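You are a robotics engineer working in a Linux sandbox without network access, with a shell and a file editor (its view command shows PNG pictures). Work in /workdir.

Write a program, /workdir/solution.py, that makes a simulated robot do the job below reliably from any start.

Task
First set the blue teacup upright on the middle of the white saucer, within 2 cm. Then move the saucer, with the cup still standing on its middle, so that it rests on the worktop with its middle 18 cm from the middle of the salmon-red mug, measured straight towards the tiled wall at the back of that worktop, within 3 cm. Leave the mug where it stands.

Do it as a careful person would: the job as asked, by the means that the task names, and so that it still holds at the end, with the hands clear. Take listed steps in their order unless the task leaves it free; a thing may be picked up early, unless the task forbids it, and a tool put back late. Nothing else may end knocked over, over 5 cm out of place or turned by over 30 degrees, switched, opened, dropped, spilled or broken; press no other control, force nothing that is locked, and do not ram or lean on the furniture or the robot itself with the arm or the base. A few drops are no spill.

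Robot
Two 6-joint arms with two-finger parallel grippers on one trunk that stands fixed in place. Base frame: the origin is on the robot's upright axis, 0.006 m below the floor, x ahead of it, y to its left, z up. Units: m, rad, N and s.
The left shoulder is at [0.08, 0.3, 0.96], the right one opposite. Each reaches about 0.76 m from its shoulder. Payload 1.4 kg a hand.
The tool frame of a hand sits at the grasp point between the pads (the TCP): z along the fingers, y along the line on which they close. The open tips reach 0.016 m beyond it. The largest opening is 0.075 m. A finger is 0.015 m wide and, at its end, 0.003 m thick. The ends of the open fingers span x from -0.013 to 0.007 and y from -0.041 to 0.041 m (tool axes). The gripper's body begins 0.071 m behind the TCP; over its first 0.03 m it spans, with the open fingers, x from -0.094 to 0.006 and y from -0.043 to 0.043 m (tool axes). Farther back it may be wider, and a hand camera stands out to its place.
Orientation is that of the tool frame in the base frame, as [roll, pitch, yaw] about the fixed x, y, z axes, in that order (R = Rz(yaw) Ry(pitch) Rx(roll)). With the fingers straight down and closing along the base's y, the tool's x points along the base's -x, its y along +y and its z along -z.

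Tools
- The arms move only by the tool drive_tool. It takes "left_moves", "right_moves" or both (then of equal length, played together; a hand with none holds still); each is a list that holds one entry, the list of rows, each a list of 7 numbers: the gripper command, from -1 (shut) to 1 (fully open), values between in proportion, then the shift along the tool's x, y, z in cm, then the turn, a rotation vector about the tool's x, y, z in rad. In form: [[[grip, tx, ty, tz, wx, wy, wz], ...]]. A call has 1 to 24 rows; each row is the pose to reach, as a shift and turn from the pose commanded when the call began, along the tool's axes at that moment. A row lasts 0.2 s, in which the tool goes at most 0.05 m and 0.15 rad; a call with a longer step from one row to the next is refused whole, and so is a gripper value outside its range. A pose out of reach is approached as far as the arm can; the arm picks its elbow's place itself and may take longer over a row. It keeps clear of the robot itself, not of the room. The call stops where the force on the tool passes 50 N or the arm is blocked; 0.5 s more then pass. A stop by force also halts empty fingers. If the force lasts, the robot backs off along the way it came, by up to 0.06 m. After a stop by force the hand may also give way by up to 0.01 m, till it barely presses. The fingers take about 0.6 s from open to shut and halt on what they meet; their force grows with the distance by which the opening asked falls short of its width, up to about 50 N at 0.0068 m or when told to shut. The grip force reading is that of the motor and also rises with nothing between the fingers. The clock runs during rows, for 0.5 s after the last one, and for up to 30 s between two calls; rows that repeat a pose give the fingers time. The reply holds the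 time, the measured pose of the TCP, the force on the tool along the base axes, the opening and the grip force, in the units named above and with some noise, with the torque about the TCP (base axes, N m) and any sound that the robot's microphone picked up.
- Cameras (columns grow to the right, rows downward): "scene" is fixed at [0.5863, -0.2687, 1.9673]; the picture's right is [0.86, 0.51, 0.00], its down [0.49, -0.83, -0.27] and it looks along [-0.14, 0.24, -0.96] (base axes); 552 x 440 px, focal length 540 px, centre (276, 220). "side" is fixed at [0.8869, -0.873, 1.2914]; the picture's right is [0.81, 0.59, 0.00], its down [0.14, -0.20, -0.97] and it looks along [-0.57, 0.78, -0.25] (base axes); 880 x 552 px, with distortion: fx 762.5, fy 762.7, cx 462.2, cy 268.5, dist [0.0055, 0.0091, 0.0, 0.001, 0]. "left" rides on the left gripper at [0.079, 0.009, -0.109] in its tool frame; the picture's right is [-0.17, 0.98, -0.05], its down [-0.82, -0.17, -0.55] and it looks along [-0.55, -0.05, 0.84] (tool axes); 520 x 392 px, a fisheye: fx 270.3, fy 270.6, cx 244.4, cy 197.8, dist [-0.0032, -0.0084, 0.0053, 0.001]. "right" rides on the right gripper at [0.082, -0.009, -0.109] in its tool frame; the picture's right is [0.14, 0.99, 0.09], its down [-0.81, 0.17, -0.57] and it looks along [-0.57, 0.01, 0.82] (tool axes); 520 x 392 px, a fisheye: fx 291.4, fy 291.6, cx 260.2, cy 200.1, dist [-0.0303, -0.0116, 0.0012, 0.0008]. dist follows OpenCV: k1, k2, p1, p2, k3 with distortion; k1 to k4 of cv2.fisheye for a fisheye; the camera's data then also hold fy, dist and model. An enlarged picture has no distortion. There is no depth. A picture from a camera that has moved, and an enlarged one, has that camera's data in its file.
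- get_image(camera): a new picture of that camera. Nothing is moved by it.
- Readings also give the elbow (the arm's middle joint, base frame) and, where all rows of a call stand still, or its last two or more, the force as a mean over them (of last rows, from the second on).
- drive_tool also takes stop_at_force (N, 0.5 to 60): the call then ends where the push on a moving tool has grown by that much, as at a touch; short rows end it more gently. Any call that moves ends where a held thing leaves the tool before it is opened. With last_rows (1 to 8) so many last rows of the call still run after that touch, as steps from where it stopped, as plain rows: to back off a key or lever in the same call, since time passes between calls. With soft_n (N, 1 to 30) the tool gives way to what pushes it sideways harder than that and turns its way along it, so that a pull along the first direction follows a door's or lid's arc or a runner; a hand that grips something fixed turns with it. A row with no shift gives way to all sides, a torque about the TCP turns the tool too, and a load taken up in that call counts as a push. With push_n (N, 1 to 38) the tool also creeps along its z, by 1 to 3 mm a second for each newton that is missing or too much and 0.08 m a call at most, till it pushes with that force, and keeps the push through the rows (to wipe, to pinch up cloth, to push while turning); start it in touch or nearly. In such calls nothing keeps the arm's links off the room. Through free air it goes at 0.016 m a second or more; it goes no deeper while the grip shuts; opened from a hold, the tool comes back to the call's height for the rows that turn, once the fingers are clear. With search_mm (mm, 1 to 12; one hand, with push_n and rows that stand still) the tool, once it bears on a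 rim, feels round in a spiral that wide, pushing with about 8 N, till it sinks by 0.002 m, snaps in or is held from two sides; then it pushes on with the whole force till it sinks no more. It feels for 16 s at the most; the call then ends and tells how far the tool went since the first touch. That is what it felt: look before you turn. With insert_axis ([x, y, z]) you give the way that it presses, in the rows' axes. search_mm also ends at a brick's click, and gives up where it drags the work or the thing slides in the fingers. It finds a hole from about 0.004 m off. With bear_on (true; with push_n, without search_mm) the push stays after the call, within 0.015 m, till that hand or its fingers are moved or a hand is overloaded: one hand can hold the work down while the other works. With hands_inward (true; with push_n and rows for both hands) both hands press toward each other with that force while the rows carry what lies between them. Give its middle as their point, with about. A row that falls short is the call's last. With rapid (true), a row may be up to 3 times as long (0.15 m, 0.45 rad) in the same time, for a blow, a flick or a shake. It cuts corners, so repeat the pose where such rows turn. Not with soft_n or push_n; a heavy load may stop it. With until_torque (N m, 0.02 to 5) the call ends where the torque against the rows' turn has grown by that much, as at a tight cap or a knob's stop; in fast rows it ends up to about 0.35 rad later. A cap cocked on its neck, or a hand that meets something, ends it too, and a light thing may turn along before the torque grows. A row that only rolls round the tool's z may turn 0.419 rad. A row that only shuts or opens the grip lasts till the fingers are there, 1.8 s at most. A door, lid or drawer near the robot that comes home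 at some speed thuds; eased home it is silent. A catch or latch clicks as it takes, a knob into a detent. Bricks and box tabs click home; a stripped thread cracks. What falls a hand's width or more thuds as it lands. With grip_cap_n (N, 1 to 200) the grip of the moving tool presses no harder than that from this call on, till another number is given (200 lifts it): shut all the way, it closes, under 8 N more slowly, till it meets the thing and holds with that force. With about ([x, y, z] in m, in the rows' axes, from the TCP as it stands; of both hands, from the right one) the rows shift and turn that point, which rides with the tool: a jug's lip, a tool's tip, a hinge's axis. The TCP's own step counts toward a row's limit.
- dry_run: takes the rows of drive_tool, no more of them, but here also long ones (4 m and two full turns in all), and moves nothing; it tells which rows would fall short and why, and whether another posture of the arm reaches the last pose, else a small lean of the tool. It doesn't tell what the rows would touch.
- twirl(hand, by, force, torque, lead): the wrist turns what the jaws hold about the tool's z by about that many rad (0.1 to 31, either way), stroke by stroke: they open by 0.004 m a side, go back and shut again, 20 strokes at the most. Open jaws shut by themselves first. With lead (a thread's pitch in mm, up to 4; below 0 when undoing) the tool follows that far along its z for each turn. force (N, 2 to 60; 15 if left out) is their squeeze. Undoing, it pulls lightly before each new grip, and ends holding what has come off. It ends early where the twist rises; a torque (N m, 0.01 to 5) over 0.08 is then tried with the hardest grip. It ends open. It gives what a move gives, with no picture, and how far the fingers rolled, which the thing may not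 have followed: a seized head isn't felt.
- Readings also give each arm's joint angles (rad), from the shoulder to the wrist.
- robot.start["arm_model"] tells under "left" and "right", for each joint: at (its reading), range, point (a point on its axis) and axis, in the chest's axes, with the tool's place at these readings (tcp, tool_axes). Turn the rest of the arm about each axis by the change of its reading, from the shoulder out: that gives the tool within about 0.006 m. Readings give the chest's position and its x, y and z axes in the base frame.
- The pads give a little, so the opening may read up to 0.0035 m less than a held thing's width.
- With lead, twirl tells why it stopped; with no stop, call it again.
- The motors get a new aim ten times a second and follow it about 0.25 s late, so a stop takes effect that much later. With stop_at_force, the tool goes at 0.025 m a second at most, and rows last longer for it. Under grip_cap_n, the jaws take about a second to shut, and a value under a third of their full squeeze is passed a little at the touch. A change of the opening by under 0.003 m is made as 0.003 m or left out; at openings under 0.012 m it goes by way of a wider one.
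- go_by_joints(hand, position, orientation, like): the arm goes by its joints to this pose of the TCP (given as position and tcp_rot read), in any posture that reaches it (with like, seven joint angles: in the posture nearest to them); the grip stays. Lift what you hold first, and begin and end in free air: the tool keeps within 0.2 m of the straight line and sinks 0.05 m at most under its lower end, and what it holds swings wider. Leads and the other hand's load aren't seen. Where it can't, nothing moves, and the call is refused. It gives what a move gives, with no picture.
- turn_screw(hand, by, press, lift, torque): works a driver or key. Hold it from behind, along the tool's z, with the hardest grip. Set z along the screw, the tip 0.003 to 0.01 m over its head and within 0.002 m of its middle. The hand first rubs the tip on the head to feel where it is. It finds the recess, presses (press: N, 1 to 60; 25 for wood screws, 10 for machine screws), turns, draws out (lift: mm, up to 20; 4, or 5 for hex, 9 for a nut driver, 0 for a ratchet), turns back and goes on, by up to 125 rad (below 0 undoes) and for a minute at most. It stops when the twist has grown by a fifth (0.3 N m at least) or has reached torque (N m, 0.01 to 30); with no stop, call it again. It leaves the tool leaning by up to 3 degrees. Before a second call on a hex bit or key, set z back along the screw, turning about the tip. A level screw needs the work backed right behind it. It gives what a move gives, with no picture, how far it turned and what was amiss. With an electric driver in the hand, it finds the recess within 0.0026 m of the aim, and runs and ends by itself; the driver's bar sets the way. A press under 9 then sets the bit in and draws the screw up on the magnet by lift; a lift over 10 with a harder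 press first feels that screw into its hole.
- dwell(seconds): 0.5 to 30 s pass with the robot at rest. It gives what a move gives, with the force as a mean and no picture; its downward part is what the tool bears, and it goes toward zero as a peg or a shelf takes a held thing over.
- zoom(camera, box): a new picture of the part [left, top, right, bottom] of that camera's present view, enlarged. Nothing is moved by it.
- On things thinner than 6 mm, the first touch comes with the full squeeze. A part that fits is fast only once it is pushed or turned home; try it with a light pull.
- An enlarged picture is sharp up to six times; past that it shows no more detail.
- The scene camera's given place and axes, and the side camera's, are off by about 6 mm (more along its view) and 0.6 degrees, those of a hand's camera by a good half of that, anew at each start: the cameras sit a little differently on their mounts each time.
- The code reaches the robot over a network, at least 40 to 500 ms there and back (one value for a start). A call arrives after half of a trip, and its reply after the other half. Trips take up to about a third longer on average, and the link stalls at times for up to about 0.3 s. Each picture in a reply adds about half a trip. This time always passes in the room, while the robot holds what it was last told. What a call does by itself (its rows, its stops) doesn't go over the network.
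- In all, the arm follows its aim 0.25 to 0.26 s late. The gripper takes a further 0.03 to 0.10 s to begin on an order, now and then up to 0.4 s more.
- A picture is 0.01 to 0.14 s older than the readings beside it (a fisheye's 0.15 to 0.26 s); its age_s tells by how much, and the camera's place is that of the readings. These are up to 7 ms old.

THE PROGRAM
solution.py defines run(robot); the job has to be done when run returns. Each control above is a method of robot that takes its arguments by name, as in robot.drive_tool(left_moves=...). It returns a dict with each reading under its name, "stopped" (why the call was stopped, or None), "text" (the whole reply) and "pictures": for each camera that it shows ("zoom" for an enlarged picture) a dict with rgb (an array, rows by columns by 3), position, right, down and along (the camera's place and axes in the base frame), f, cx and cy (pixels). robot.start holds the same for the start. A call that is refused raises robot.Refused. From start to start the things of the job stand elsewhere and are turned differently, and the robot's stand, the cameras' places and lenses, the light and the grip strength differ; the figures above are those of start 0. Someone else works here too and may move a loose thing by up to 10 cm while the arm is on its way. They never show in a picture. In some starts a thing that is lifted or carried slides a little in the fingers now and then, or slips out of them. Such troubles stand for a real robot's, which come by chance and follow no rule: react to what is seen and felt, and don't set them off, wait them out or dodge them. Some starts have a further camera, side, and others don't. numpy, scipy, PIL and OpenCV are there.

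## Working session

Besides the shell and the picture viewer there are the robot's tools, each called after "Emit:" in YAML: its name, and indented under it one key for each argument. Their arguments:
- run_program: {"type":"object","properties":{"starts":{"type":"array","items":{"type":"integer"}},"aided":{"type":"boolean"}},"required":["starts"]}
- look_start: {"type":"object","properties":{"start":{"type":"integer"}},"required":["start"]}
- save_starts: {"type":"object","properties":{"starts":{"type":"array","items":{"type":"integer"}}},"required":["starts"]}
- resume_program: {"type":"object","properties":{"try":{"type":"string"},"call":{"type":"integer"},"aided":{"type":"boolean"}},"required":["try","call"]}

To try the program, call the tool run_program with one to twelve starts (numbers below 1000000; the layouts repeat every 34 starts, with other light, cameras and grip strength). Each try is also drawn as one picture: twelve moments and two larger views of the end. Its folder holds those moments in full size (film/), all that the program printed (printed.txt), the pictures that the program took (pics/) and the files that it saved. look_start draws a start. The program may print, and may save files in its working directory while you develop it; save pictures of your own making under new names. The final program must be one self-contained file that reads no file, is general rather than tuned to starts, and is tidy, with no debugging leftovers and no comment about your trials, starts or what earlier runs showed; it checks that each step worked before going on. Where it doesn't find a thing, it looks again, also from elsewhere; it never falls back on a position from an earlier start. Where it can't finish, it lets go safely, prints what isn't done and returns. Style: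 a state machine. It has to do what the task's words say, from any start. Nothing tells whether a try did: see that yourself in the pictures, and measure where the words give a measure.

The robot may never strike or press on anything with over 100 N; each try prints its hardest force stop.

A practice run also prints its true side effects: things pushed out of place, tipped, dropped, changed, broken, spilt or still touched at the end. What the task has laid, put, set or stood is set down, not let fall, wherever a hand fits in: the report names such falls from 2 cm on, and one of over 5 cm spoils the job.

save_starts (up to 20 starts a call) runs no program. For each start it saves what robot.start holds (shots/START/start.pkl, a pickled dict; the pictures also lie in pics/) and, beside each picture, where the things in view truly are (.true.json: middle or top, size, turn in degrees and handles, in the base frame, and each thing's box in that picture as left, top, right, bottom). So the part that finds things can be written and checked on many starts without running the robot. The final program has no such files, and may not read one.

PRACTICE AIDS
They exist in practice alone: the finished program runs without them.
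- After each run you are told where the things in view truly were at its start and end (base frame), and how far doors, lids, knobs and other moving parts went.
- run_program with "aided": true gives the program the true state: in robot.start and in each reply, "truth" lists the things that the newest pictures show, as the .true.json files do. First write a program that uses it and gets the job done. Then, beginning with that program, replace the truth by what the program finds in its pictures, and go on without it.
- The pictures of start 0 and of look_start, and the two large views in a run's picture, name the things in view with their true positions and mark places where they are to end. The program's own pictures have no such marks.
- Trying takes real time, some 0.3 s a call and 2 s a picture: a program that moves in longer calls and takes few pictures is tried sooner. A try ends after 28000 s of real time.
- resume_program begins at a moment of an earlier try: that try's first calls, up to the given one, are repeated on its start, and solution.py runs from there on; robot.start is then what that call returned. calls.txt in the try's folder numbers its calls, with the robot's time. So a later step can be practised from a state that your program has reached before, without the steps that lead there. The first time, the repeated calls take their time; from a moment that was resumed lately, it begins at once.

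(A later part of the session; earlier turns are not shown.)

Emit:
run_program:
  starts: [21,25,28,29,30,31,32,33]
  aided: true

```text
start 21: the program ran to its end; ended at 248 s after 137 calls; force stops 0; side effects: roll tipped; roll on the floor; roll was pushed out of place; mug was pushed out of place; mug was to be left alone; picture: runs/029_start21/film.png
truly, at the start (base frame, m): teacup middle [0.671, -0.026, 0.934], turned -102.0 degrees; saucer middle [0.515, -0.142, 0.913], turned 89.0 degrees; deep worktop top [0.874, -0.013, 0.903], turned -84.0 degrees; kitchen roll middle [0.442, 0.409, 1.021], turned 173.0 degrees; bag of flour middle [0.502, -0.457, 0.997], turned 164.0 degrees; top drawer unit drawer middle [0.591, -0.376, 0.772], slid to 0.0 (shut 0.0, open 0.475); mug middle [0.437, 0.203, 0.952], turned 96.0 degrees; second drawer unit drawer middle [0.591, -0.376, 0.628], slid to 0.0 (shut 0.0, open 0.475); trivet middle [0.691, -0.234, 0.912], turned -74.0 degrees; teaspoon middle [0.698, -0.433, 0.91], turned 17.0 degrees; condiment bottle middle [0.551, 0.048, 1.02], turned 19.0 degrees
truly, at the end (base frame, m): teacup middle [0.579, 0.177, 0.94], turned -27.0 degrees; saucer middle [0.575, 0.188, 0.913], turned 139.0 degrees; deep worktop top [0.874, -0.013, 0.903], turned -84.0 degrees; mug middle [0.385, 0.168, 0.952], turned 120.0 degrees; bag of flour middle [0.502, -0.457, 0.997], turned 164.0 degrees; condiment bottle middle [0.57, 0.076, 1.02], turned 26.0 degrees; lid middle [0.57, 0.076, 1.131], turned 27.0 degrees
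truly, parts that move: top drawer unit drawer slides from 0 (shut) to 475 (open) mm: 0 at the start, 0 to 0 on the way, 0 at the end; second drawer unit drawer slides from 0 (shut) to 475 (open) mm: 0 at the start, 0 to 0 on the way, 0 at the end

start 25: the program ran to its end; ended at 115 s after 60 calls; force stops 0; side effects: none; picture: runs/029_start25/film.png
truly, at the start (base frame, m): teacup middle [0.666, -0.081, 0.945], turned -93.0 degrees; saucer middle [0.525, -0.107, 0.924], turned 6.0 degrees; deep worktop top [0.852, -0.051, 0.914], turned -87.0 degrees; coffee jar lid middle [0.455, 0.369, 1.022], turned -27.0 degrees; coffee jar middle [0.455, 0.369, 0.973], turned -27.0 degrees; mug middle [0.43, 0.175, 0.959], turned 93.0 degrees; top drawer unit drawer middle [0.555, -0.402, 0.783], slid to 0.0 (shut 0.0, open 0.475); teaspoon middle [0.65, -0.487, 0.921], turned -43.0 degrees
truly, at the end (base frame, m): teacup middle [0.628, 0.16, 0.951], turned -41.0 degrees; saucer middle [0.614, 0.165, 0.924], turned 25.0 degrees; deep worktop top [0.852, -0.051, 0.914], turned -87.0 degrees; coffee jar lid middle [0.455, 0.369, 1.022], turned -27.0 degrees; coffee jar middle [0.455, 0.369, 0.973], turned -27.0 degrees; mug middle [0.43, 0.175, 0.959], turned 93.0 degrees; top drawer unit drawer middle [0.555, -0.402, 0.783], slid to 0.0 (shut 0.0, open 0.475)
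truly, parts that move: top drawer unit drawer slides from 0 (shut) to 475 (open) mm: 0 at the start, 0 to 0 on the way, 0 at the end; second drawer unit drawer slides from 0 (shut) to 475 (open) mm: 0 at the start, 0 to 0 on the way, 0 at the end

start 28: the program ran to its end; ended at 94 s after 59 calls; force stops 0; side effects: none; picture: runs/029_start28/film.png
truly, at the start (base frame, m): teacup middle [0.724, -0.143, 0.932], turned -82.0 degrees; saucer middle [0.564, -0.096, 0.911], turned -105.0 degrees; deep worktop top [0.857, -0.117, 0.901], turned -95.0 degrees; beer bottle middle [0.528, 0.252, 1.041], turned -144.0 degrees; lid middle [0.445, -0.339, 0.995], turned -152.0 degrees; spice jar middle [0.445, -0.339, 0.951], turned -152.0 degrees; beer bottle cap middle [0.528, 0.252, 1.176], turned -144.0 degrees; mug middle [0.482, 0.086, 0.945], turned 85.0 degrees; top drawer unit drawer middle [0.512, -0.422, 0.77], slid to 0.0 (shut 0.0, open 0.475); teaspoon middle [0.606, -0.508, 0.908], turned -33.0 degrees; trivet middle [0.621, -0.321, 0.91], turned -124.0 degrees
truly, at the end (base frame, m): teacup middle [0.671, 0.055, 0.938], turned -18.0 degrees; saucer middle [0.661, 0.06, 0.911], turned -66.0 degrees; deep worktop top [0.857, -0.117, 0.901], turned -95.0 degrees; lid middle [0.445, -0.339, 0.995], turned -152.0 degrees; spice jar middle [0.445, -0.339, 0.951], turned -152.0 degrees; beer bottle middle [0.528, 0.252, 1.041], turned -144.0 degrees; beer bottle cap middle [0.528, 0.252, 1.176], turned -144.0 degrees; mug middle [0.482, 0.086, 0.945], turned 85.0 degrees; top drawer unit drawer middle [0.512, -0.422, 0.77], slid to 0.0 (shut 0.0, open 0.475); trivet middle [0.621, -0.321, 0.91], turned -124.0 degrees
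truly, parts that move: top drawer unit drawer slides from 0 (shut) to 475 (open) mm: 0 at the start, 0 to 0 on the way, 0 at the end; second drawer unit drawer slides from 0 (shut) to 475 (open) mm: 0 at the start, 0 to 0 on the way, 0 at the end

start 29: the program ran to its end; ended at 101 s after 59 calls; force stops 0; side effects: none; picture: runs/029_start29/film.png
truly, at the start (base frame, m): teacup middle [0.74, 0.056, 0.948], turned -85.0 degrees; saucer middle [0.491, -0.045, 0.927], turned -8.0 degrees; deep worktop top [0.888, 0.061, 0.917], turned -96.0 degrees; beer bottle middle [0.502, 0.325, 1.057], turned -92.0 degrees; mug middle [0.487, 0.185, 0.961], turned 84.0 degrees; beer bottle cap middle [0.502, 0.325, 1.193], turned -92.0 degrees; olive oil bottle middle [0.507, -0.262, 1.061], turned 173.0 degrees; lid middle [0.507, -0.262, 1.199], turned 173.0 degrees; juice glass middle [0.614, -0.412, 0.958], turned -124.0 degrees; oven temperature dial middle [0.5, -0.697, 0.82], turned to 0.0 degrees (shut 0.0, open 270.0); top drawer unit drawer middle [0.536, -0.235, 0.786], slid to 0.0 (shut 0.0, open 0.475); teaspoon middle [0.639, -0.321, 0.924], turned -46.0 degrees
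truly, at the end (base frame, m): teacup middle [0.67, 0.14, 0.954], turned -40.0 degrees; saucer middle [0.661, 0.152, 0.927], turned 42.0 degrees; deep worktop top [0.888, 0.061, 0.917], turned -96.0 degrees; beer bottle middle [0.502, 0.325, 1.057], turned -92.0 degrees; olive oil bottle middle [0.507, -0.262, 1.061], turned 173.0 degrees; mug middle [0.487, 0.185, 0.961], turned 84.0 degrees; beer bottle cap middle [0.502, 0.325, 1.193], turned -92.0 degrees; lid middle [0.507, -0.262, 1.199], turned 173.0 degrees; top drawer unit drawer middle [0.536, -0.235, 0.786], slid to 0.0 (shut 0.0, open 0.475); juice glass middle [0.614, -0.412, 0.958], turned -124.0 degrees; teaspoon middle [0.639, -0.321, 0.924], turned -46.0 degrees
truly, parts that move: oven temperature dial turns from 0 (shut) to 270 (open) degrees: 0 at the start, 0 to 0 on the way, 0 at the end; top drawer unit drawer slides from 0 (shut) to 475 (open) mm: 0 at the start, 0 to 0 on the way, 0 at the end; second drawer unit drawer slides from 0 (shut) to 475 (open) mm: 0 at the start, 0 to 0 on the way, 0 at the end

start 30: the program ran to its end; ended at 106 s after 62 calls; force stops 0; side effects: none; picture: runs/029_start30/film.png
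truly, at the start (base frame, m): teacup middle [0.732, -0.069, 0.94], turned -95.0 degrees; saucer middle [0.579, -0.055, 0.919], turned -61.0 degrees; deep worktop top [0.87, -0.011, 0.909], turned -85.0 degrees; squash bottle middle [0.466, 0.371, 1.023], turned -69.0 degrees; squash bottle cap middle [0.466, 0.371, 1.132], turned -69.0 degrees; top drawer unit drawer middle [0.582, -0.37, 0.778], slid to 0.0 (shut 0.0, open 0.475); mug middle [0.454, 0.219, 0.957], turned 95.0 degrees; trivet middle [0.645, -0.29, 0.918], turned -69.0 degrees; second drawer unit drawer middle [0.582, -0.37, 0.634], slid to 0.0 (shut 0.0, open 0.475); teaspoon middle [0.662, -0.483, 0.916], turned 49.0 degrees
truly, at the end (base frame, m): teacup middle [0.646, 0.208, 0.946], turned -40.0 degrees; saucer middle [0.636, 0.218, 0.919], turned -13.0 degrees; deep worktop top [0.87, -0.011, 0.909], turned -85.0 degrees; squash bottle middle [0.466, 0.371, 1.023], turned -69.0 degrees; mug middle [0.454, 0.219, 0.957], turned 95.0 degrees; squash bottle cap middle [0.466, 0.371, 1.132], turned -69.0 degrees; trivet middle [0.645, -0.29, 0.918], turned -69.0 degrees; top drawer unit drawer middle [0.582, -0.37, 0.778], slid to 0.0 (shut 0.0, open 0.475)
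truly, parts that move: top drawer unit drawer slides from 0 (shut) to 475 (open) mm: 0 at the start, 0 to 0 on the way, 0 at the end; second drawer unit drawer slides from 0 (shut) to 475 (open) mm: 0 at the start, 0 to 0 on the way, 0 at the end

start 31: the program ran to its end; ended at 99 s after 63 calls; force stops 0; side effects: none; picture: runs/029_start31/film.png
truly, at the start (base frame, m): teacup middle [0.663, -0.143, 0.933], turned -99.0 degrees; saucer middle [0.511, -0.13, 0.912], turned 13.0 degrees; deep worktop top [0.859, -0.142, 0.902], turned -93.0 degrees; olive oil bottle middle [0.433, -0.342, 1.046], turned -126.0 degrees; mug middle [0.498, 0.182, 0.953], turned 87.0 degrees; lid middle [0.433, -0.342, 1.183], turned -126.0 degrees; top drawer unit drawer middle [0.525, -0.458, 0.771], slid to 0.0 (shut 0.0, open 0.475); teaspoon middle [0.618, -0.51, 0.909], turned 12.0 degrees; trivet middle [0.649, -0.349, 0.911], turned -139.0 degrees
truly, at the end (base frame, m): teacup middle [0.695, 0.134, 0.939], turned -12.0 degrees; saucer middle [0.681, 0.135, 0.912], turned 42.0 degrees; deep worktop top [0.859, -0.142, 0.902], turned -93.0 degrees; olive oil bottle middle [0.433, -0.342, 1.046], turned -126.0 degrees; lid middle [0.433, -0.342, 1.183], turned -126.0 degrees; mug middle [0.498, 0.182, 0.953], turned 87.0 degrees; top drawer unit drawer middle [0.525, -0.458, 0.771], slid to 0.0 (shut 0.0, open 0.475); trivet middle [0.649, -0.349, 0.911], turned -139.0 degrees
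truly, parts that move: top drawer unit drawer slides from 0 (shut) to 475 (open) mm: 0 at the start, 0 to 0 on the way, 0 at the end; second drawer unit drawer slides from 0 (shut) to 475 (open) mm: 0 at the start, 0 to 0 on the way, 0 at the end

start 32: the program ran to its end; ended at 112 s after 60 calls; force stops 0; side effects: none; picture: runs/029_start32/film.png
truly, at the start (base frame, m): teacup middle [0.73, -0.011, 0.934], turned -92.0 degrees; saucer middle [0.516, -0.157, 0.913], turned 164.0 degrees; deep worktop top [0.898, -0.051, 0.904], turned -92.0 degrees; squash bottle middle [0.484, -0.425, 1.017], turned -105.0 degrees; beer bottle middle [0.581, 0.268, 1.043], turned 82.0 degrees; top drawer unit drawer middle [0.567, -0.37, 0.772], slid to 0.0 (shut 0.0, open 0.475); mug middle [0.483, 0.052, 0.953], turned 88.0 degrees; squash bottle cap middle [0.484, -0.425, 1.127], turned -105.0 degrees; trivet middle [0.659, -0.305, 0.912], turned -140.0 degrees; second drawer unit drawer middle [0.567, -0.37, 0.629], slid to 0.0 (shut 0.0, open 0.475); beer bottle cap middle [0.581, 0.268, 1.179], turned 82.0 degrees; left crockery cupboard door middle [0.401, 0.433, 0.504], turned to 0.0 degrees (shut 0.0, open 108.0); right crockery cupboard door middle [0.388, 0.105, 0.504], turned to 0.0 degrees (shut 0.0, open 108.0)
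truly, at the end (base frame, m): teacup middle [0.672, 0.021, 0.941], turned -22.0 degrees; saucer middle [0.664, 0.025, 0.913], turned -137.0 degrees; deep worktop top [0.898, -0.051, 0.904], turned -92.0 degrees; squash bottle middle [0.484, -0.425, 1.017], turned -105.0 degrees; squash bottle cap middle [0.484, -0.425, 1.127], turned -105.0 degrees; beer bottle middle [0.581, 0.268, 1.043], turned 82.0 degrees; mug middle [0.483, 0.052, 0.953], turned 88.0 degrees; beer bottle cap middle [0.581, 0.268, 1.179], turned 82.0 degrees; top drawer unit drawer middle [0.567, -0.37, 0.772], slid to 0.0 (shut 0.0, open 0.475); trivet middle [0.659, -0.305, 0.912], turned -140.0 degrees
truly, parts that move: top drawer unit drawer slides from 0 (shut) to 475 (open) mm: 0 at the start, 0 to 0 on the way, 0 at the end; second drawer unit drawer slides from 0 (shut) to 475 (open) mm: 0 at the start, 0 to 0 on the way, 0 at the end; left crockery cupboard door turns from 0 (shut) to 108 (open) degrees: 0 at the start, 0 to 0 on the way, 0 at the end; right crockery cupboard door turns from 0 (shut) to 108 (open) degrees: 0 at the start, 0 to 0 on the way, 0 at the end

start 33: the program ran to its end; ended at 112 s after 66 calls; force stops 0; side effects: none; picture: runs/029_start33/film.png
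truly, at the start (base frame, m): teacup middle [0.744, -0.037, 0.948], turned -76.0 degrees; saucer middle [0.585, -0.03, 0.927], turned -71.0 degrees; deep worktop top [0.862, 0.052, 0.917], turned -88.0 degrees; mug middle [0.484, 0.134, 0.964], turned 92.0 degrees; teaspoon middle [0.612, -0.397, 0.924], turned 2.0 degrees; top drawer unit drawer middle [0.554, -0.289, 0.786], slid to 0.0 (shut 0.0, open 0.475)
truly, at the end (base frame, m): teacup middle [0.669, 0.116, 0.955], turned -53.0 degrees; saucer middle [0.663, 0.123, 0.927], turned -52.0 degrees; deep worktop top [0.862, 0.052, 0.917], turned -88.0 degrees; mug middle [0.484, 0.134, 0.964], turned 92.0 degrees; top drawer unit drawer middle [0.554, -0.289, 0.786], slid to 0.0 (shut 0.0, open 0.475); teaspoon middle [0.612, -0.397, 0.924], turned 2.0 degrees
truly, parts that move: top drawer unit drawer slides from 0 (shut) to 475 (open) mm: 0 at the start, 0 to 0 on the way, 0 at the end; second drawer unit drawer slides from 0 (shut) to 475 (open) mm: 0 at the start, 0 to 0 on the way, 0 at the end
```

```bash
cd /workdir && ls && wc -l src/* && cat src/c_plan.py
```

```text
__pycache__
brief.py
dev
ed.py
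kick.py
lib.py
log.txt
mk.sh
mont.py
moves.py
offs.py
pics
pv.py
rows.py
runs
sc.py
sheet.py
shots
solution.py
src
start0
summ.py
t1.py
t10.py
t11.py
t12.py
t13.py
t14.py
t15.py
t16.py
t17.py
t18.py
t19.py
t2.py
t20.py
t3.py
t4.py
t5.py
t6.py
t7.py
t8.py
t9.py
top.py
v
  361 src/a_vision.py
  169 src/b_arm.py
  262 src/c_plan.py
  374 src/d_job.py
   56 src/z_dbg.py
 1222 total


# ---------------------------------------------------------------- planning
# Both cup and saucer are pinched by the rim. `side` (1 or -1) says on which side the hand's camera is.

HAND_BALLS = np.array([  # x, y, z and radius in the tool's axes: fingers, body, motor, camera
    [-0.005, 0, 0, 0.012], [-0.015, 0, -0.025, 0.02], [-0.04, 0, -0.032, 0.02], [-0.02, 0, -0.055, 0.028],
    [-0.07, 0, -0.055, 0.028], [-0.015, 0.028, -0.078, 0.022], [-0.015, -0.028, -0.078, 0.022],
    [-0.074, 0.028, -0.078, 0.022], [-0.074, -0.028, -0.078, 0.022], [-0.044, 0, -0.115, 0.033],
    [-0.044, 0, -0.165, 0.038], [0.085, 0, -0.122, 0.022], [0.035, 0, -0.118, 0.02]])
ARM_SHARES, ARM_RADIUS = np.array([0.4, 0.6, 0.8, 1.0]), 0.04
CUP_WALL_LEAN, SAUCER_RIM_LEAN = np.radians(10), np.radians(67)
SLIDE_STEP = 0.015


@dataclass
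class World:
    """What the scene camera has shown; back points from the worktop's front edge to the wall."""
    cup: Thing
    saucer: Thing
    mug: Thing
    edge: np.ndarray
    back: np.ndarray
    clutter: Clutter

    @property
    def goal(self):
        return flat(self.mug.foot) + 0.18 * self.back + self.saucer.foot * UP

    def crowding(self, hand, postures, things):
        """A cost for each posture that grows as the arm comes near the clutter, the worktop or these things."""
        place, axes, elbow, wrist = forward(hand, postures)
        centres = np.concatenate([place[:, None] + HAND_BALLS[:, :3] @ axes.transpose(0, 2, 1),
                                  elbow[:, None] + ARM_SHARES[:, None] * (wrist - elbow)[:, None]], 1)
        radii = np.r_[HAND_BALLS[:, 3], ARM_RADIUS + 0 * ARM_SHARES]
        cost = 0.25 * nearness((self.clutter.gap(centres) - radii).min(1), 0.03)
        cost += 1.5 * nearness((self.clutter.gap(centres, 'slim') - radii).min(1), 0.04)
        cost += 2 * np.maximum(radii - self.clutter.gap(centres, 'unseen'), 0).sum(1)
        cost += nearness((centres[..., 2] - radii)[:, 2:].min(1) - self.edge[2], 0.008)
        for thing in things:
            cost += nearness((gap_to(thing, centres) - radii).min(1), 0.035)
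        return cost


def nearness(gap, margin):
    return np.clip(1 - gap / margin, 0, 2.5) ** 3


def gap_to(thing, points):
    """How far the points are from a cup or mug and its handle."""
    radius, height = np.multiply(RIM[thing.kind], thing.scale)
    local = (points - thing.foot) @ thing.lean
    body = np.maximum(length(flat(local)) - radius - 0.002, local[..., 2] - height)
    loop = thing.foot + 0.6 * height * thing.axis + (radius + 0.015) * thing.handle
    return np.minimum(body, length(points - loop) - 0.28 * height)


def rim_pinch(thing, toward, lean, side):
    """Tool poses astride the near rim, heading toward and leaning from the thing's axis by these angles."""
    ahead, lean = heading(toward), np.asarray(lean)[..., None]
    z, outward = np.sin(lean) * ahead - np.cos(lean) * UP, -np.cos(lean) * ahead - np.sin(lean) * UP
    x = np.cross(side * outward, z)
    if thing.kind == 'cup':
        point = 0.062 * UP - 0.0405 * ahead + 0.008 * z + 0.017 * lean * outward
    else:
        point = 0.021 * UP - 0.070 * ahead
    return thing.place(point + 0.0055 * x), thing.lean @ np.stack([x, side * outward, z], -1)


def cup_opening(lean):
    return min(0.05, 0.024 + 0.034 * lean)


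def out_of_cup(cup, axes):
    """The direction in which open fingers come off a cup's rim."""
    return unit(0.4 * cup.axis - 0.6 * axes[:, 2])


def over_cup(hand, pinch, cup):
    """The posture from which the hand looks at the cup before this pinch."""
    return shifted(hand, pinch, 0.07 * out_of_cup(cup, forward(hand, pinch)[1]) + 0.01 * UP)


def off_saucer(toward):
    """The opening and the shift with which the fingers come off a saucer's rim."""
    return 0.024, 0.009 * UP - 0.03 * heading(toward)


def handle_in_the_way(cup, toward):
    return -heading(toward) @ cup.lean.T @ cup.handle > np.cos(np.radians(38))


def pinched_cup(side):
    """How a cup usually sits in shut fingers, in the tool's axes."""
    cup = Thing('cup', np.zeros(3))
    place, axes = rim_pinch(cup, 0, CUP_WALL_LEAN, side)
    return replace(cup, foot=-place @ axes, axis=UP @ axes)


def carried(held, place, axes):
    return replace(held, foot=place + axes @ held.foot, axis=axes @ held.axis)


def pairs(first, second):
    return [np.radians(v).ravel() for v in np.meshgrid(first, second)]


def plan_pinch(world, hand, side, cup, towards, offset=0, slack=0.036):
    """The best pinch of the cup from these headings: (cost, posture, heading, lean).

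    Where the arm is too short for a deep pinch, the fingers may stay back by as much as slack.
    """
    toward, lean = pairs(np.degrees(towards), np.arange(8, 77))
    deep, axes = rim_pinch(cup, toward, lean, side)
    for short in np.arange(0, slack + 0.001, 0.002):
        place = deep - short * heading(toward)
        postures = inverse(hand, place, axes)
        if reachable(postures).any():
            break
    cost = 2 * lean ** 2 + 200 * short + 0.5 * postures[:, 4] ** 2 + 3 * handle_in_the_way(cup, toward)
    cost += world.crowding(hand, inverse(hand, place - offset, axes), [world.mug])
    cost[~reachable(postures)] = np.inf
    best = cost.argmin()
    return cost[best], postures[best], toward[best], lean[best]


def plan_set_down(world, hand, held, stand):
    """How to put the held cup on its stand, as upright as the reach allows.

    Gives the cost, the posture in which it touches down, that in which it has righted itself, and the tilt between.
    """
    toward, tilt = pairs(np.arange(-90, 91, 5), np.arange(0, 60))
    ahead = unit(held.foot - (held.foot @ held.axis) * held.axis)
    frame = np.stack([ahead, np.cross(held.axis, ahead), held.axis])
    axes = stand.lean @ Rotation.from_euler('ZY', np.c_[toward, -tilt]).as_matrix() @ frame
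    place = stand.foot + CUP_FOOT * np.sin(tilt)[:, None] * UP - axes @ held.foot
    down, righted = inverse(hand, place, axes), inverse(hand, place + 0.05 * tilt[:, None] * (axes @ ahead), axes)
    cost = 3 * tilt + 0.5 * down[:, 4] ** 2 + world.crowding(hand, down, [world.mug])
    cost[~(reachable(down) & reachable(righted))] = np.inf
    best = cost.argmin()
    return cost[best], down[best], righted[best], tilt[best]


def at_height(hand, postures, held, height):
    """The postures raised or lowered till the held cup's lowest point is at this height."""
    skin = held.place(cup_skin())
    for _ in range(3):
        place, axes = forward(hand, postures)[:2]
        postures = raised(hand, postures, height - place[..., 2] - (axes[..., 2, :] @ skin.T).min(-1))
    return postures


def choose_cup_grip(world):
    """The hand, side and heading that best take the cup to the saucer."""
    options, towards = [], np.radians(np.arange(-180, 180, 5))
    for hand in SHOULDER:
        for side in (1, -1):
            take, first, toward, _ = plan_pinch(world, hand, side, world.cup, towards)
            leave, last = plan_set_down(world, hand, pinched_cup(side), cup_on(world.saucer))[:2]
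            if np.isfinite(take + leave):
                way = at_height(hand, np.linspace(first, last, 9), pinched_cup(side), world.edge[2] + 0.035)
                way = np.r_[way, subdivide(hand, plan_transit(world, hand, over_cup(hand, first, world.cup)), 0.02)]
                options.append((take + leave + world.crowding(hand, way, [world.mug]).max(), hand, side, toward))
    if not options:
        raise Setback('the cup is out of reach')
    return min(options)[1:]


def plan_transit(world, hand, target):
    """The freest of a few paths from the folded arm to the target posture."""
    fingers = unit(flat(forward(hand, target)[1][:, 2]))
    options = []
    for rise in (0.05, 0.1, 0.15):
        for back in (0, 0.04, 0.08):
            above = raised(hand, shifted(hand, target, -back * fingers), rise)
            for aside in (0, 0.25, -0.25, 0.5, -0.5):
                ready = np.r_[np.clip(target[0] + aside, -0.8, 0.8), FOLDED[1:5], target[5]]
                path = np.array([ready, above, target])
                cost = world.crowding(hand, subdivide(hand, path, 0.02), [world.mug, world.cup]).sum()
                options.append((cost + rise + back + 0.3 * abs(aside), path))
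    return min(options, key=lambda option: option[0])[1]


def slide_costs(world, hand, side, towards, cells):
    """What it costs this grip to carry the saucer through each cell and heading, and to take or leave it there."""
    place, axes = rim_pinch(Thing('saucer', 0 * UP), towards, SAUCER_RIM_LEAN, side)
    postures = inverse(hand, place[:, None, None] + cells, axes[:, None, None])
    able = reachable(postures)
    crowding = np.zeros(able.shape)
    crowding[able] = world.crowding(hand, postures[able], [world.mug])
    backed_off = [ndimage.shift(layer, 0.03 / SLIDE_STEP * ahead[:2], order=1)
                  for layer, ahead in zip(crowding, heading(towards))]
    radius = RIM['saucer'][0]
    ground = (nearness(world.clutter.gap(cells) - radius, 0.015)
              + nearness(gap_to(world.mug, cells + 0.02 * UP) - radius, 0.025)
              + nearness((cells - world.edge) @ world.back - 0.05, 0.03))
    strain = postures[..., 4] ** 2 + 4 * nearness(postures[..., 2] - LOWEST[2], 0.45)
    carrying = np.where(able, 1 + strain + 20 * (crowding + ground), np.inf)
    return carrying, 0.4 + 0.05 * carrying + backed_off


def plan_slide(world):
    """The cheapest way of the saucer to its goal, up to the first change of grip: (hand, side, way).

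    Each row of the way holds the saucer's foot and the tool's heading.
    """
    grips, towards = [(hand, side) for hand in SHOULDER for side in (1, -1)], np.radians(np.arange(-100, 101, 10))
    journey = np.round((world.saucer.foot - world.goal)[:2] / SLIDE_STEP).astype(int)
    ticks = [np.arange(min(n, 0) - 14, max(n, 0) + 15) * SLIDE_STEP for n in journey]
    cells = world.goal + np.stack(np.meshgrid(*ticks, [0], indexing='ij'), -1)[:, :, 0]
    aside = length(cells - world.goal)
    carrying, changing = np.stack([slide_costs(world, *grip, towards, cells) for grip in grips], 1)
    changing += 5 * (handle_in_the_way(world.cup, towards)[:, None, None] & (aside > 0.016))

    nodes = np.arange(carrying.size).reshape(carrying.shape)
    loose = nodes.size + np.arange(aside.size).reshape(aside.shape)
    links = [(nodes, np.broadcast_to(loose, nodes.shape), changing)]
    for move in grid(0, (1, 1, 1), 1)[:13]:
        a, b = ((..., *(slice(max(s * d, 0), n + min(s * d, 0)) for d, n in zip(move, nodes.shape[1:])))
                for s in (1, -1))
        links.append((nodes[a], nodes[b], (carrying[a] + carrying[b]) / 2 * SLIDE_STEP * length(move)))
    tails, heads, weights = (np.concatenate([part.ravel() for part in column]) for column in zip(*links))
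    usable = np.isfinite(weights)
    graph = sparse.csr_matrix((weights[usable], (tails[usable], heads[usable])), [nodes.size + loose.size] * 2)
    source = loose.flat[length(cells - world.saucer.foot).argmin()]
    costs, before = dijkstra(graph, directed=False, indices=source, return_predecessors=True)
    ends = (aside < 0.016) & (loose != source) & np.isfinite(costs[loose])
    if not ends.any():
        raise Setback('the saucer cannot be taken to its place')

    node, leg = loose[ends][(costs[loose] + 100 * aside)[ends].argmin()], []
    while node != source:
        node, leg = before[node], [node, *leg] if node < nodes.size else []
    g, t, i, j = np.unravel_index(leg, nodes.shape)
    feet = cells[i, j] + np.linspace(1, 0, len(leg))[:, None] * (world.saucer.foot - cells[i[0], j[0]])
    way = np.pad(np.c_[feet, towards[t]], ((6, 6), (0, 0)), 'reflect', reflect_type='odd')
    return *grips[g[0]], ndimage.gaussian_filter1d(way, 1.3, axis=0)[6:-6]


class SaucerGrip:
    """The postures in which one hand, from one side, holds the saucer level, so that the cup does not slide."""

    def __init__(self, hand, side):
        self.hand, self.side = hand, side
        self.sway = np.zeros(2)  # how far the readings lean from the truth, along the arm and across the hand
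        self.trim = np.eye(3)  # the turn of the tool that makes up for the way the rim sits in the pads

    def pose(self, foot, toward, up=UP):
        return rim_pinch(Thing('saucer', foot, up), toward, SAUCER_RIM_LEAN, self.side)

    def sway_directions(self, foot, toward):
        return heading([inverse(self.hand, *self.pose(foot, toward))[0], toward + np.pi / 2])

    def note_resting(self, saucer, toward):
        self.sway = np.linalg.lstsq(self.sway_directions(saucer.foot, toward).T, saucer.axis, rcond=None)[0]

    def note_pinched(self, saucer, axes):
        self.trim = turn_between(saucer.axis @ axes, UP @ self.pose(saucer.foot, 0)[1])

    def posture(self, foot, toward):
        place, axes = self.pose(foot, toward, unit(UP + self.sway @ self.sway_directions(foot, toward)))
        return inverse(self.hand, place, axes @ self.trim)
```

```bash
cd /workdir && cat src/d_job.py
```

```text
# ---------------------------------------------------------------- surveying

WORK_AREA = np.array([0.62, 0.0, 0.91]), (0.32, 0.55, 0)  # roughly where a kitchen worktop lies before the robot
LYING = np.radians(58)  # the tilt at which the cup comes to rest on its wall
STANDING = dict(rise=0.002, lean=0.01, growth=0.01)  # how far the guess at a standing cup may be wrong


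class Eyes:
    """Finds the crockery in the cameras' pictures."""

    def __init__(self, robot):
        self.robot = robot
        self.scene = View(robot.start['pictures']['scene'], 'scene')
        self.close = None  # the last enlargement

    def picture(self, camera):
        return View(self.robot.get_image(camera=camera)['pictures'][camera], camera)

    def enlarge(self, view, thing):
        half = min(0.1 * view.pixels_per_metre(thing.mouth) / view.size[1], 0.4) * view.size
        centre = np.clip(view.project(thing.mouth), half, view.size - half)
        box = [int(v) for v in (*(centre - half), *(centre + half))]
        return View(self.robot.zoom(camera=view.name, box=box)['pictures']['zoom'])

    def find(self, view, guesses, feet, **doubts):
        """The first of the likely places that an enlargement bears out, or None."""
        tried = []
        for score, guess in search(view, guesses, feet):
            if score < 0.7 or len(tried) == 3:
                break
            if any(length(guess.foot - foot) < 0.02 for foot in tried):
                continue
            tried.append(guess.foot)
            close = self.close = self.enlarge(view, guess)
            thing = borne_out(close, fit(close, fit(close, guess, **doubts), **doubts))
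            if thing:
                return thing
        return None

    def cup_upon(self, saucer):
        """The cup on the saucer that was last enlarged, or None."""
        return borne_out(self.close, locate(self.close, cup_on(saucer), (0.04, 0.04, 0), **STANDING))

    def saucer_near(self, foot):
        """The saucer as the scene camera shows it near this place, or None."""
        guess = Thing('saucer', foot)
        self.close = self.enlarge(self.scene, guess)
        return borne_out(self.close, locate(self.close, guess, (0.03, 0.03, 0), lean=1e-4, rise=1e-4))

    def find_cup(self, view, saucer, up, feet):
        """The cup on the saucer, else standing or lying anywhere, or None."""
        lying = [Thing('cup', 0.02 * UP, np.cos(LYING) * UP + np.sin(LYING) * way) for way in around(12)]
        return (saucer and self.cup_upon(saucer) or self.find(view, [Thing('cup', 0 * UP, up)], feet, **STANDING)
                or self.find(view, lying, feet, rise=0.005, lean=0.3, growth=0.01))

    def crockery(self, view, floor=None):
        """The saucer, cup and mug that this view shows, by kind; floor is their height if that is known."""
        centre, halves = WORK_AREA
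        level = Thing('saucer', centre if floor is None else flat(centre) + floor * UP)
        sway = 0.1 if view.name in SHOULDER else 1e-4
        saucers = [Thing('saucer', rise * UP) for rise in ((-0.02, 0, 0.02, 0.04) if floor is None else [0])]
        saucer = self.find(view, saucers, grid(level.foot, halves, 0.004),
                           rise=0.05 if floor is None else 1e-4, lean=sway)
        level = saucer or level
        feet = level.place(grid(flat(centre - level.foot), halves, 0.004))
        cup = self.find_cup(view, saucer, level.axis, feet)
        if cup:
            view.ignore(cup)
        mugs = [Thing('mug', 0 * UP, level.axis, scale) for scale in (0.94, 1.0, 1.06)]
        mug = self.find(view, mugs, feet, rise=1e-4, lean=1e-4, growth=0.05)
        return {thing.kind: thing for thing in (saucer, cup, mug) if thing}


def borrow(things, seen):
    """Add to things what only another camera has seen, levelled and lined up by a thing that both show."""
    level = seen['saucer'].lean if 'saucer' in seen else np.eye(3)
    shared = [kind for kind in ('mug', 'saucer', 'cup') if kind in things and kind in seen]
    for kind in seen.keys() - things.keys():
        thing = seen[kind]
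        mine, theirs = (things[shared[0]].foot, seen[shared[0]].foot) if shared else (thing.foot, thing.foot)
        things[kind] = replace(thing, foot=mine + (thing.foot - theirs) @ level, axis=thing.axis @ level)


# ---------------------------------------------------------------- the job

CUP_TOLERANCE, SAUCER_TOLERANCE, UPRIGHT = 0.013, 0.02, np.radians(15)
MOST_ROUNDS, MOST_CARRIES = 14, 4


def off_middle(cup, saucer):
    return length(flat(cup.mouth - saucer.mouth))


class Job:
    """A state machine: each state is a method that returns the next one, or None at the end."""

    def __init__(self, robot):
        self.robot, self.eyes = robot, Eyes(robot)
        self.arms = {hand: Arm(robot, hand) for hand in SHOULDER}
        self.world = None
        self.undone = 'the cup is not on the saucer, nor the saucer in its place'
        self.rounds = self.carries = 0
        self.arm = self.side = self.toward = None  # the arm that is out, and how it takes hold
        self.offset = np.zeros(3)  # from where the scene camera shows a thing to where that arm's readings put it
        self.way_out = None  # the opening and the shift that get the fingers off it again
        self.held = None  # the cup in the fingers, in the tool's axes
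        self.way = None  # the saucer's planned way
        self.grip, self.saucer_grips = None, {}  # the present hold on the saucer, and all that have been tried

    def run(self):
        state = self.clear_the_view
        while state:
            try:
                state = state()
            except (Setback, self.robot.Refused) as trouble:
                print(f'{state.__name__}: {trouble}')
                state = self.recover

    # ------------------------------------------------------------ deciding what is next

    def clear_the_view(self):
        self.rounds += 1
        if self.rounds > MOST_ROUNDS:
            return self.give_up
        for arm in self.arms.values():
            if not arm.folded:
                arm.fold()
        return self.survey

    def survey(self):
        world = self.world = self.observe()
        if world.cup.tilt > UPRIGHT or off_middle(world.cup, world.saucer) > CUP_TOLERANCE:
            self.undone, remedy = 'the cup does not stand on the middle of the saucer', self.reach_for_cup
        elif length(flat(world.saucer.foot - world.goal)) > SAUCER_TOLERANCE:
            self.undone, remedy = 'the saucer is not in its place behind the mug', self.reach_for_saucer
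        else:
            print('Done: the cup stands on the saucer, and the saucer behind the mug.')
            return None
        return remedy if self.rounds < MOST_ROUNDS else self.give_up

    def observe(self):
        known = self.world
        view = self.eyes.picture('scene')
        things = self.eyes.crockery(view, known.edge[2] if known else None)
        for camera in ('side', 'right', 'left'):
            if len(things) < len(RIM) and camera in self.robot.start['pictures']:
                borrow(things, self.look_from(camera))
        if len(things) < len(RIM):
            raise Setback(f'no camera shows the {" or ".join(RIM.keys() - things.keys())}')
        edge, back = (known.edge, known.back) if known else self.find_worktop(view, things)
        return World(**things, edge=edge, back=back, clutter=Clutter(view, edge, back, things.values()))

    def find_worktop(self, view, things):
        nearest = min((thing.foot for thing in things.values()), key=lambda foot: foot[0])
        edge, back, clarity = front_edge(view, flat(nearest) + things['saucer'].foot * UP)
        if clarity < 0.09:
            raise Setback("the worktop's front edge is not to be seen")
        return edge, back

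    def look_from(self, camera):
        arm = self.arms.get(camera)
        if arm:
            arm.follow([LOOKOUT[camera]])
        seen = self.eyes.crockery(self.eyes.picture(camera))
        if arm:
            arm.fold()
        return seen

    def give_up(self):
        print(f'Not done: {self.undone}.')

    # ------------------------------------------------------------ checks

    def sight(self, view, expected, halves, least=0.38, **doubts):
        """Measure a thing with the hand's camera, where the arm's readings put it."""
        seen = locate(view, replace(expected, scale=1.0), halves, **doubts)
        if seen.match < least or seen.axis @ expected.axis < np.cos(np.radians(25)):
            raise Setback(f'the {seen.kind} is not where it was')
        return seen

    def measure_held(self, view):
        arm = self.arm
        if not arm.holds('cup'):
            raise Setback('the cup is not in the fingers')
        cup = locate(view, carried(self.held, arm.place, arm.axes), [0.015] * 3, lean=0.2)
        if cup.match > 0.35:
            self.held = replace(cup, foot=(cup.foot - arm.place) @ arm.axes, axis=cup.axis @ arm.axes)
        view.ignore(carried(self.held, arm.place, arm.axes))

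    # ------------------------------------------------------------ the cup onto the saucer

    def reach_for_cup(self):
        hand, self.side, self.toward = choose_cup_grip(self.world)
        self.arm = self.arms[hand]
        _, pinch, _, lean = plan_pinch(self.world, hand, self.side, self.world.cup, [self.toward])
        hover = over_cup(hand, pinch, self.world.cup)
        self.arm.follow(plan_transit(self.world, hand, hover), opening=cup_opening(lean))
        return self.pinch_cup

    def pinch_cup(self):
        """Come closer till two looks agree on the cup's place, then pinch its rim."""
        arm, world, cup = self.arm, self.world, self.world.cup
        for look in range(4):
            cup = self.sight(self.eyes.picture(arm.hand), cup, [0.015 if look else 0.04] * 3)
            before, self.offset = self.offset, cup.mouth - world.cup.mouth
            steady = length(flat(self.offset - before)) < 0.01
            if length(flat(self.offset)) > 0.04 and not steady:
                raise Setback('the cup has been moved')
            cost, pinch, _, lean = plan_pinch(world, arm.hand, self.side, cup, [self.toward], self.offset, 0.016)
            if not np.isfinite(cost):
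                raise Setback('the cup is out of reach')
            outward = out_of_cup(cup, forward(arm.hand, pinch)[1])
            arm.follow([shifted(arm.hand, pinch, 0.035 * outward)], 0.015, cup_opening(lean))
            if look and steady:
                break
        self.way_out = cup_opening(lean), 0.045 * outward
        arm.settle([shifted(arm.hand, pinch, 0.015 * outward), pinch], tries=1)
        for force in (7, 15, 30):
            arm.shut(force)
        if not arm.holds('cup'):
            raise Setback('the fingers have missed the cup')
        self.held, self.carries, arm.load = pinched_cup(self.side), 0, 1.5
        return self.carry_cup

    def way_down(self, stand):
        cost, *way = plan_set_down(self.world, self.arm.hand, self.held, stand)
        if not np.isfinite(cost):
            raise Setback('the place for the cup is out of reach')
        return way

    def hover_cup(self, stand, rise=0.0):
        """Lift the cup just clear of the saucer's rim and bring it over the place where it is to stand."""
        arm, height = self.arm, self.world.edge[2] + self.offset[2] + 0.034 + rise
        drawn_in = shifted(arm.hand, arm.posture, -0.005 * heading(arm.posture[0]))
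        arm.settle([at_height(arm.hand, drawn_in, self.held, height)], tries=3)
        self.measure_held(self.eyes.picture(arm.hand))
        over = self.way_down(stand)[0]
        arm.settle(at_height(arm.hand, np.linspace(arm.posture, over, 7)[1:], self.held, height), 0.02, tries=1)

    def carry_cup(self):
        """Each new attempt goes higher, from where the hand's camera sees more."""
        self.carries += 1
        self.hover_cup(cup_on(Thing('saucer', self.world.saucer.foot + self.offset)), 0.035 * (self.carries - 1))
        return self.place_cup

    def place_cup(self):
        arm, world = self.arm, self.world
        saucer = Thing('saucer', world.saucer.foot + self.offset)
        for clearance, halves in ((0.014, [0.11, 0.11, 0.025]), (0.006, [0.012] * 3)):
            view = self.eyes.picture(arm.hand)
            self.measure_held(view)
            saucer = self.sight(view, saucer, halves)
            moved = flat(saucer.foot - self.offset - world.saucer.foot)
            if length(moved) > 0.03:
                world.saucer.foot = world.saucer.foot + moved
                self.hover_cup(cup_on(saucer))
            self.offset = saucer.foot - world.saucer.foot
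            arm.settle([shifted(arm.hand, self.way_down(cup_on(saucer))[0], clearance * UP)], 0.008, tries=1)
        return self.set_down(cup_on(saucer))

    def put_cup_aside(self):
        self.carries += 1
        saucer = self.world.saucer.foot
        stand = Thing('cup', saucer + self.offset + 0.13 * unit(flat(self.world.cup.foot - saucer)))
        self.hover_cup(stand)
        return self.set_down(stand)

    def set_down(self, stand):
        """Stand the cup down, let it take its own weight, and open the fingers as it rights itself."""
        arm = self.arm
        down, righted, tilt = self.way_down(stand)
        arm.follow([down], 0.006)
        arm.load = 0.0
        arm.follow([shifted(arm.hand, down, -0.003 * UP)], 0.006)
        self.held, self.way_out = None, (cup_opening(tilt + CUP_WALL_LEAN), 0.045 * out_of_cup(stand, arm.axes))
        self.world.cup = replace(self.world.cup, foot=stand.foot - self.offset, axis=UP)
        arm.follow(np.linspace(down, righted, 4), 0.005, np.clip(0.008 + 0.022 * np.tan(tilt), 0.013, 0.04))
        return self.let_go

    # ------------------------------------------------------------ the saucer to its place

    def reach_for_saucer(self):
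        hand, self.side, self.way = plan_slide(self.world)
        self.arm, self.offset, self.toward = self.arms[hand], np.zeros(3), self.way[0, 3]
        self.grip = self.saucer_grips.setdefault((hand, self.side, round(self.toward, 1)), SaucerGrip(hand, self.side))
        pinch = self.grip.posture(self.world.saucer.foot, self.toward)
        hover = shifted(hand, pinch, 0.06 * UP - 0.035 * heading(self.toward))
        self.arm.follow(plan_transit(self.world, hand, hover), opening=0.026)
        return self.pinch_saucer

    def pinch_saucer(self):
        """Measure the saucer from above and again from the rim's height, pinch it, and bring it level."""
        arm, world, ahead = self.arm, self.world, heading(self.toward)
        view = self.eyes.picture(arm.hand)
        cup = self.sight(view, world.cup, [0.04] * 3)
        view.ignore(cup)
        saucer = self.sight(view, Thing('saucer', world.saucer.foot + cup.foot - world.cup.foot, cup.axis), [0.012] * 3)
        self.approach_rim(saucer, [0.018 * UP - 0.03 * ahead, -0.03 * ahead])
        view = self.eyes.picture(arm.hand)
        view.ignore(cup)
        saucer = self.sight(view, saucer, (0.002, 0.002, 0.005), least=0.3, shift=0.002, rise=0.003, lean=0.02)
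        arm.follow([self.approach_rim(saucer, [0 * ahead])], 0.008, 0.007)
        arm.shut(200)
        if not arm.holds('saucer'):
            raise Setback('the fingers have missed the saucer')
        pinched = locate(self.eyes.picture(arm.hand), saucer, (0, 0, 0.01), lean=0.06, shift=0.003)
        if pinched.match > 0.3 and pinched.axis @ saucer.axis > np.cos(np.radians(7)):
            self.grip.note_pinched(pinched, arm.axes)
        self.slide_along(self.way[:1])
        return self.slide_saucer

    def approach_rim(self, saucer, shifts):
        """Go through these places about the pinch of the saucer, and give the posture of that pinch."""
        self.grip.note_resting(saucer, self.toward)
        pinch = self.grip.posture(saucer.foot, self.toward)
        self.offset, self.way_out = saucer.foot - self.world.saucer.foot, off_saucer(self.toward)
        self.arm.settle([shifted(self.arm.hand, pinch, shift) for shift in shifts], tries=1)
        return pinch

    def slide_saucer(self):
        for leg in np.array_split(self.way, np.ceil(len(self.way) / 6)):
            miss = self.slide_along(leg)
        if miss > 0.005:
            self.slide_along(self.way[-1:])
        return self.let_go

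    def slide_along(self, leg):
        """Go along a leg of the way; see that the cup has stayed on the middle, and by how much the saucer is off."""
        arm, far = self.arm, len(leg) > 1
        try:
            path = [self.grip.posture(row[:3] + self.offset, row[3]) for row in leg]
            arm.follow(path, 0.001 if far else 0.003, gently=far)
        finally:
            toward = bearing(arm.axes[:, 2])
            self.way_out = off_saucer(toward)
            self.world.cup.foot = flat(arm.place - self.offset) + 0.07 * heading(toward) + self.world.cup.foot * UP
        if not arm.holds('saucer'):
            raise Setback('the saucer has slipped from the fingers')
        saucer = self.eyes.saucer_near(leg[-1, :3])
        if not saucer:
            return 0.0
        cup, miss = self.eyes.cup_upon(saucer), flat(saucer.foot - leg[-1, :3])
        if cup and off_middle(cup, saucer) > CUP_TOLERANCE + 0.002:
            raise Setback('the cup has shifted on the saucer')
        self.offset = self.offset - miss
        return length(miss)

    # ------------------------------------------------------------ getting clear

    def recover(self):
        if self.held and self.arm.holds('cup') and self.carries < MOST_CARRIES + 2:
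            return self.carry_cup if self.carries < MOST_CARRIES else self.put_cup_aside
        if self.way_out:
            return self.let_go
        return self.withdraw if self.arm else self.clear_the_view

    def let_go(self):
        arm, (opening, shift), here = self.arm, self.way_out, self.arm.posture
        self.held, self.way_out, arm.load = None, None, 0.0
        if arm.grip < opening:
            arm.follow([here] * 2, 0.008, opening)
        arm.follow([shifted(arm.hand, here, shift)], 0.011)
        return self.withdraw

    def withdraw(self):
        arm, self.arm = self.arm, None
        arm.follow(plan_transit(self.world, arm.hand, arm.posture)[-2::-1])
        return self.clear_the_view


def run(robot):
    Job(robot).run()
```

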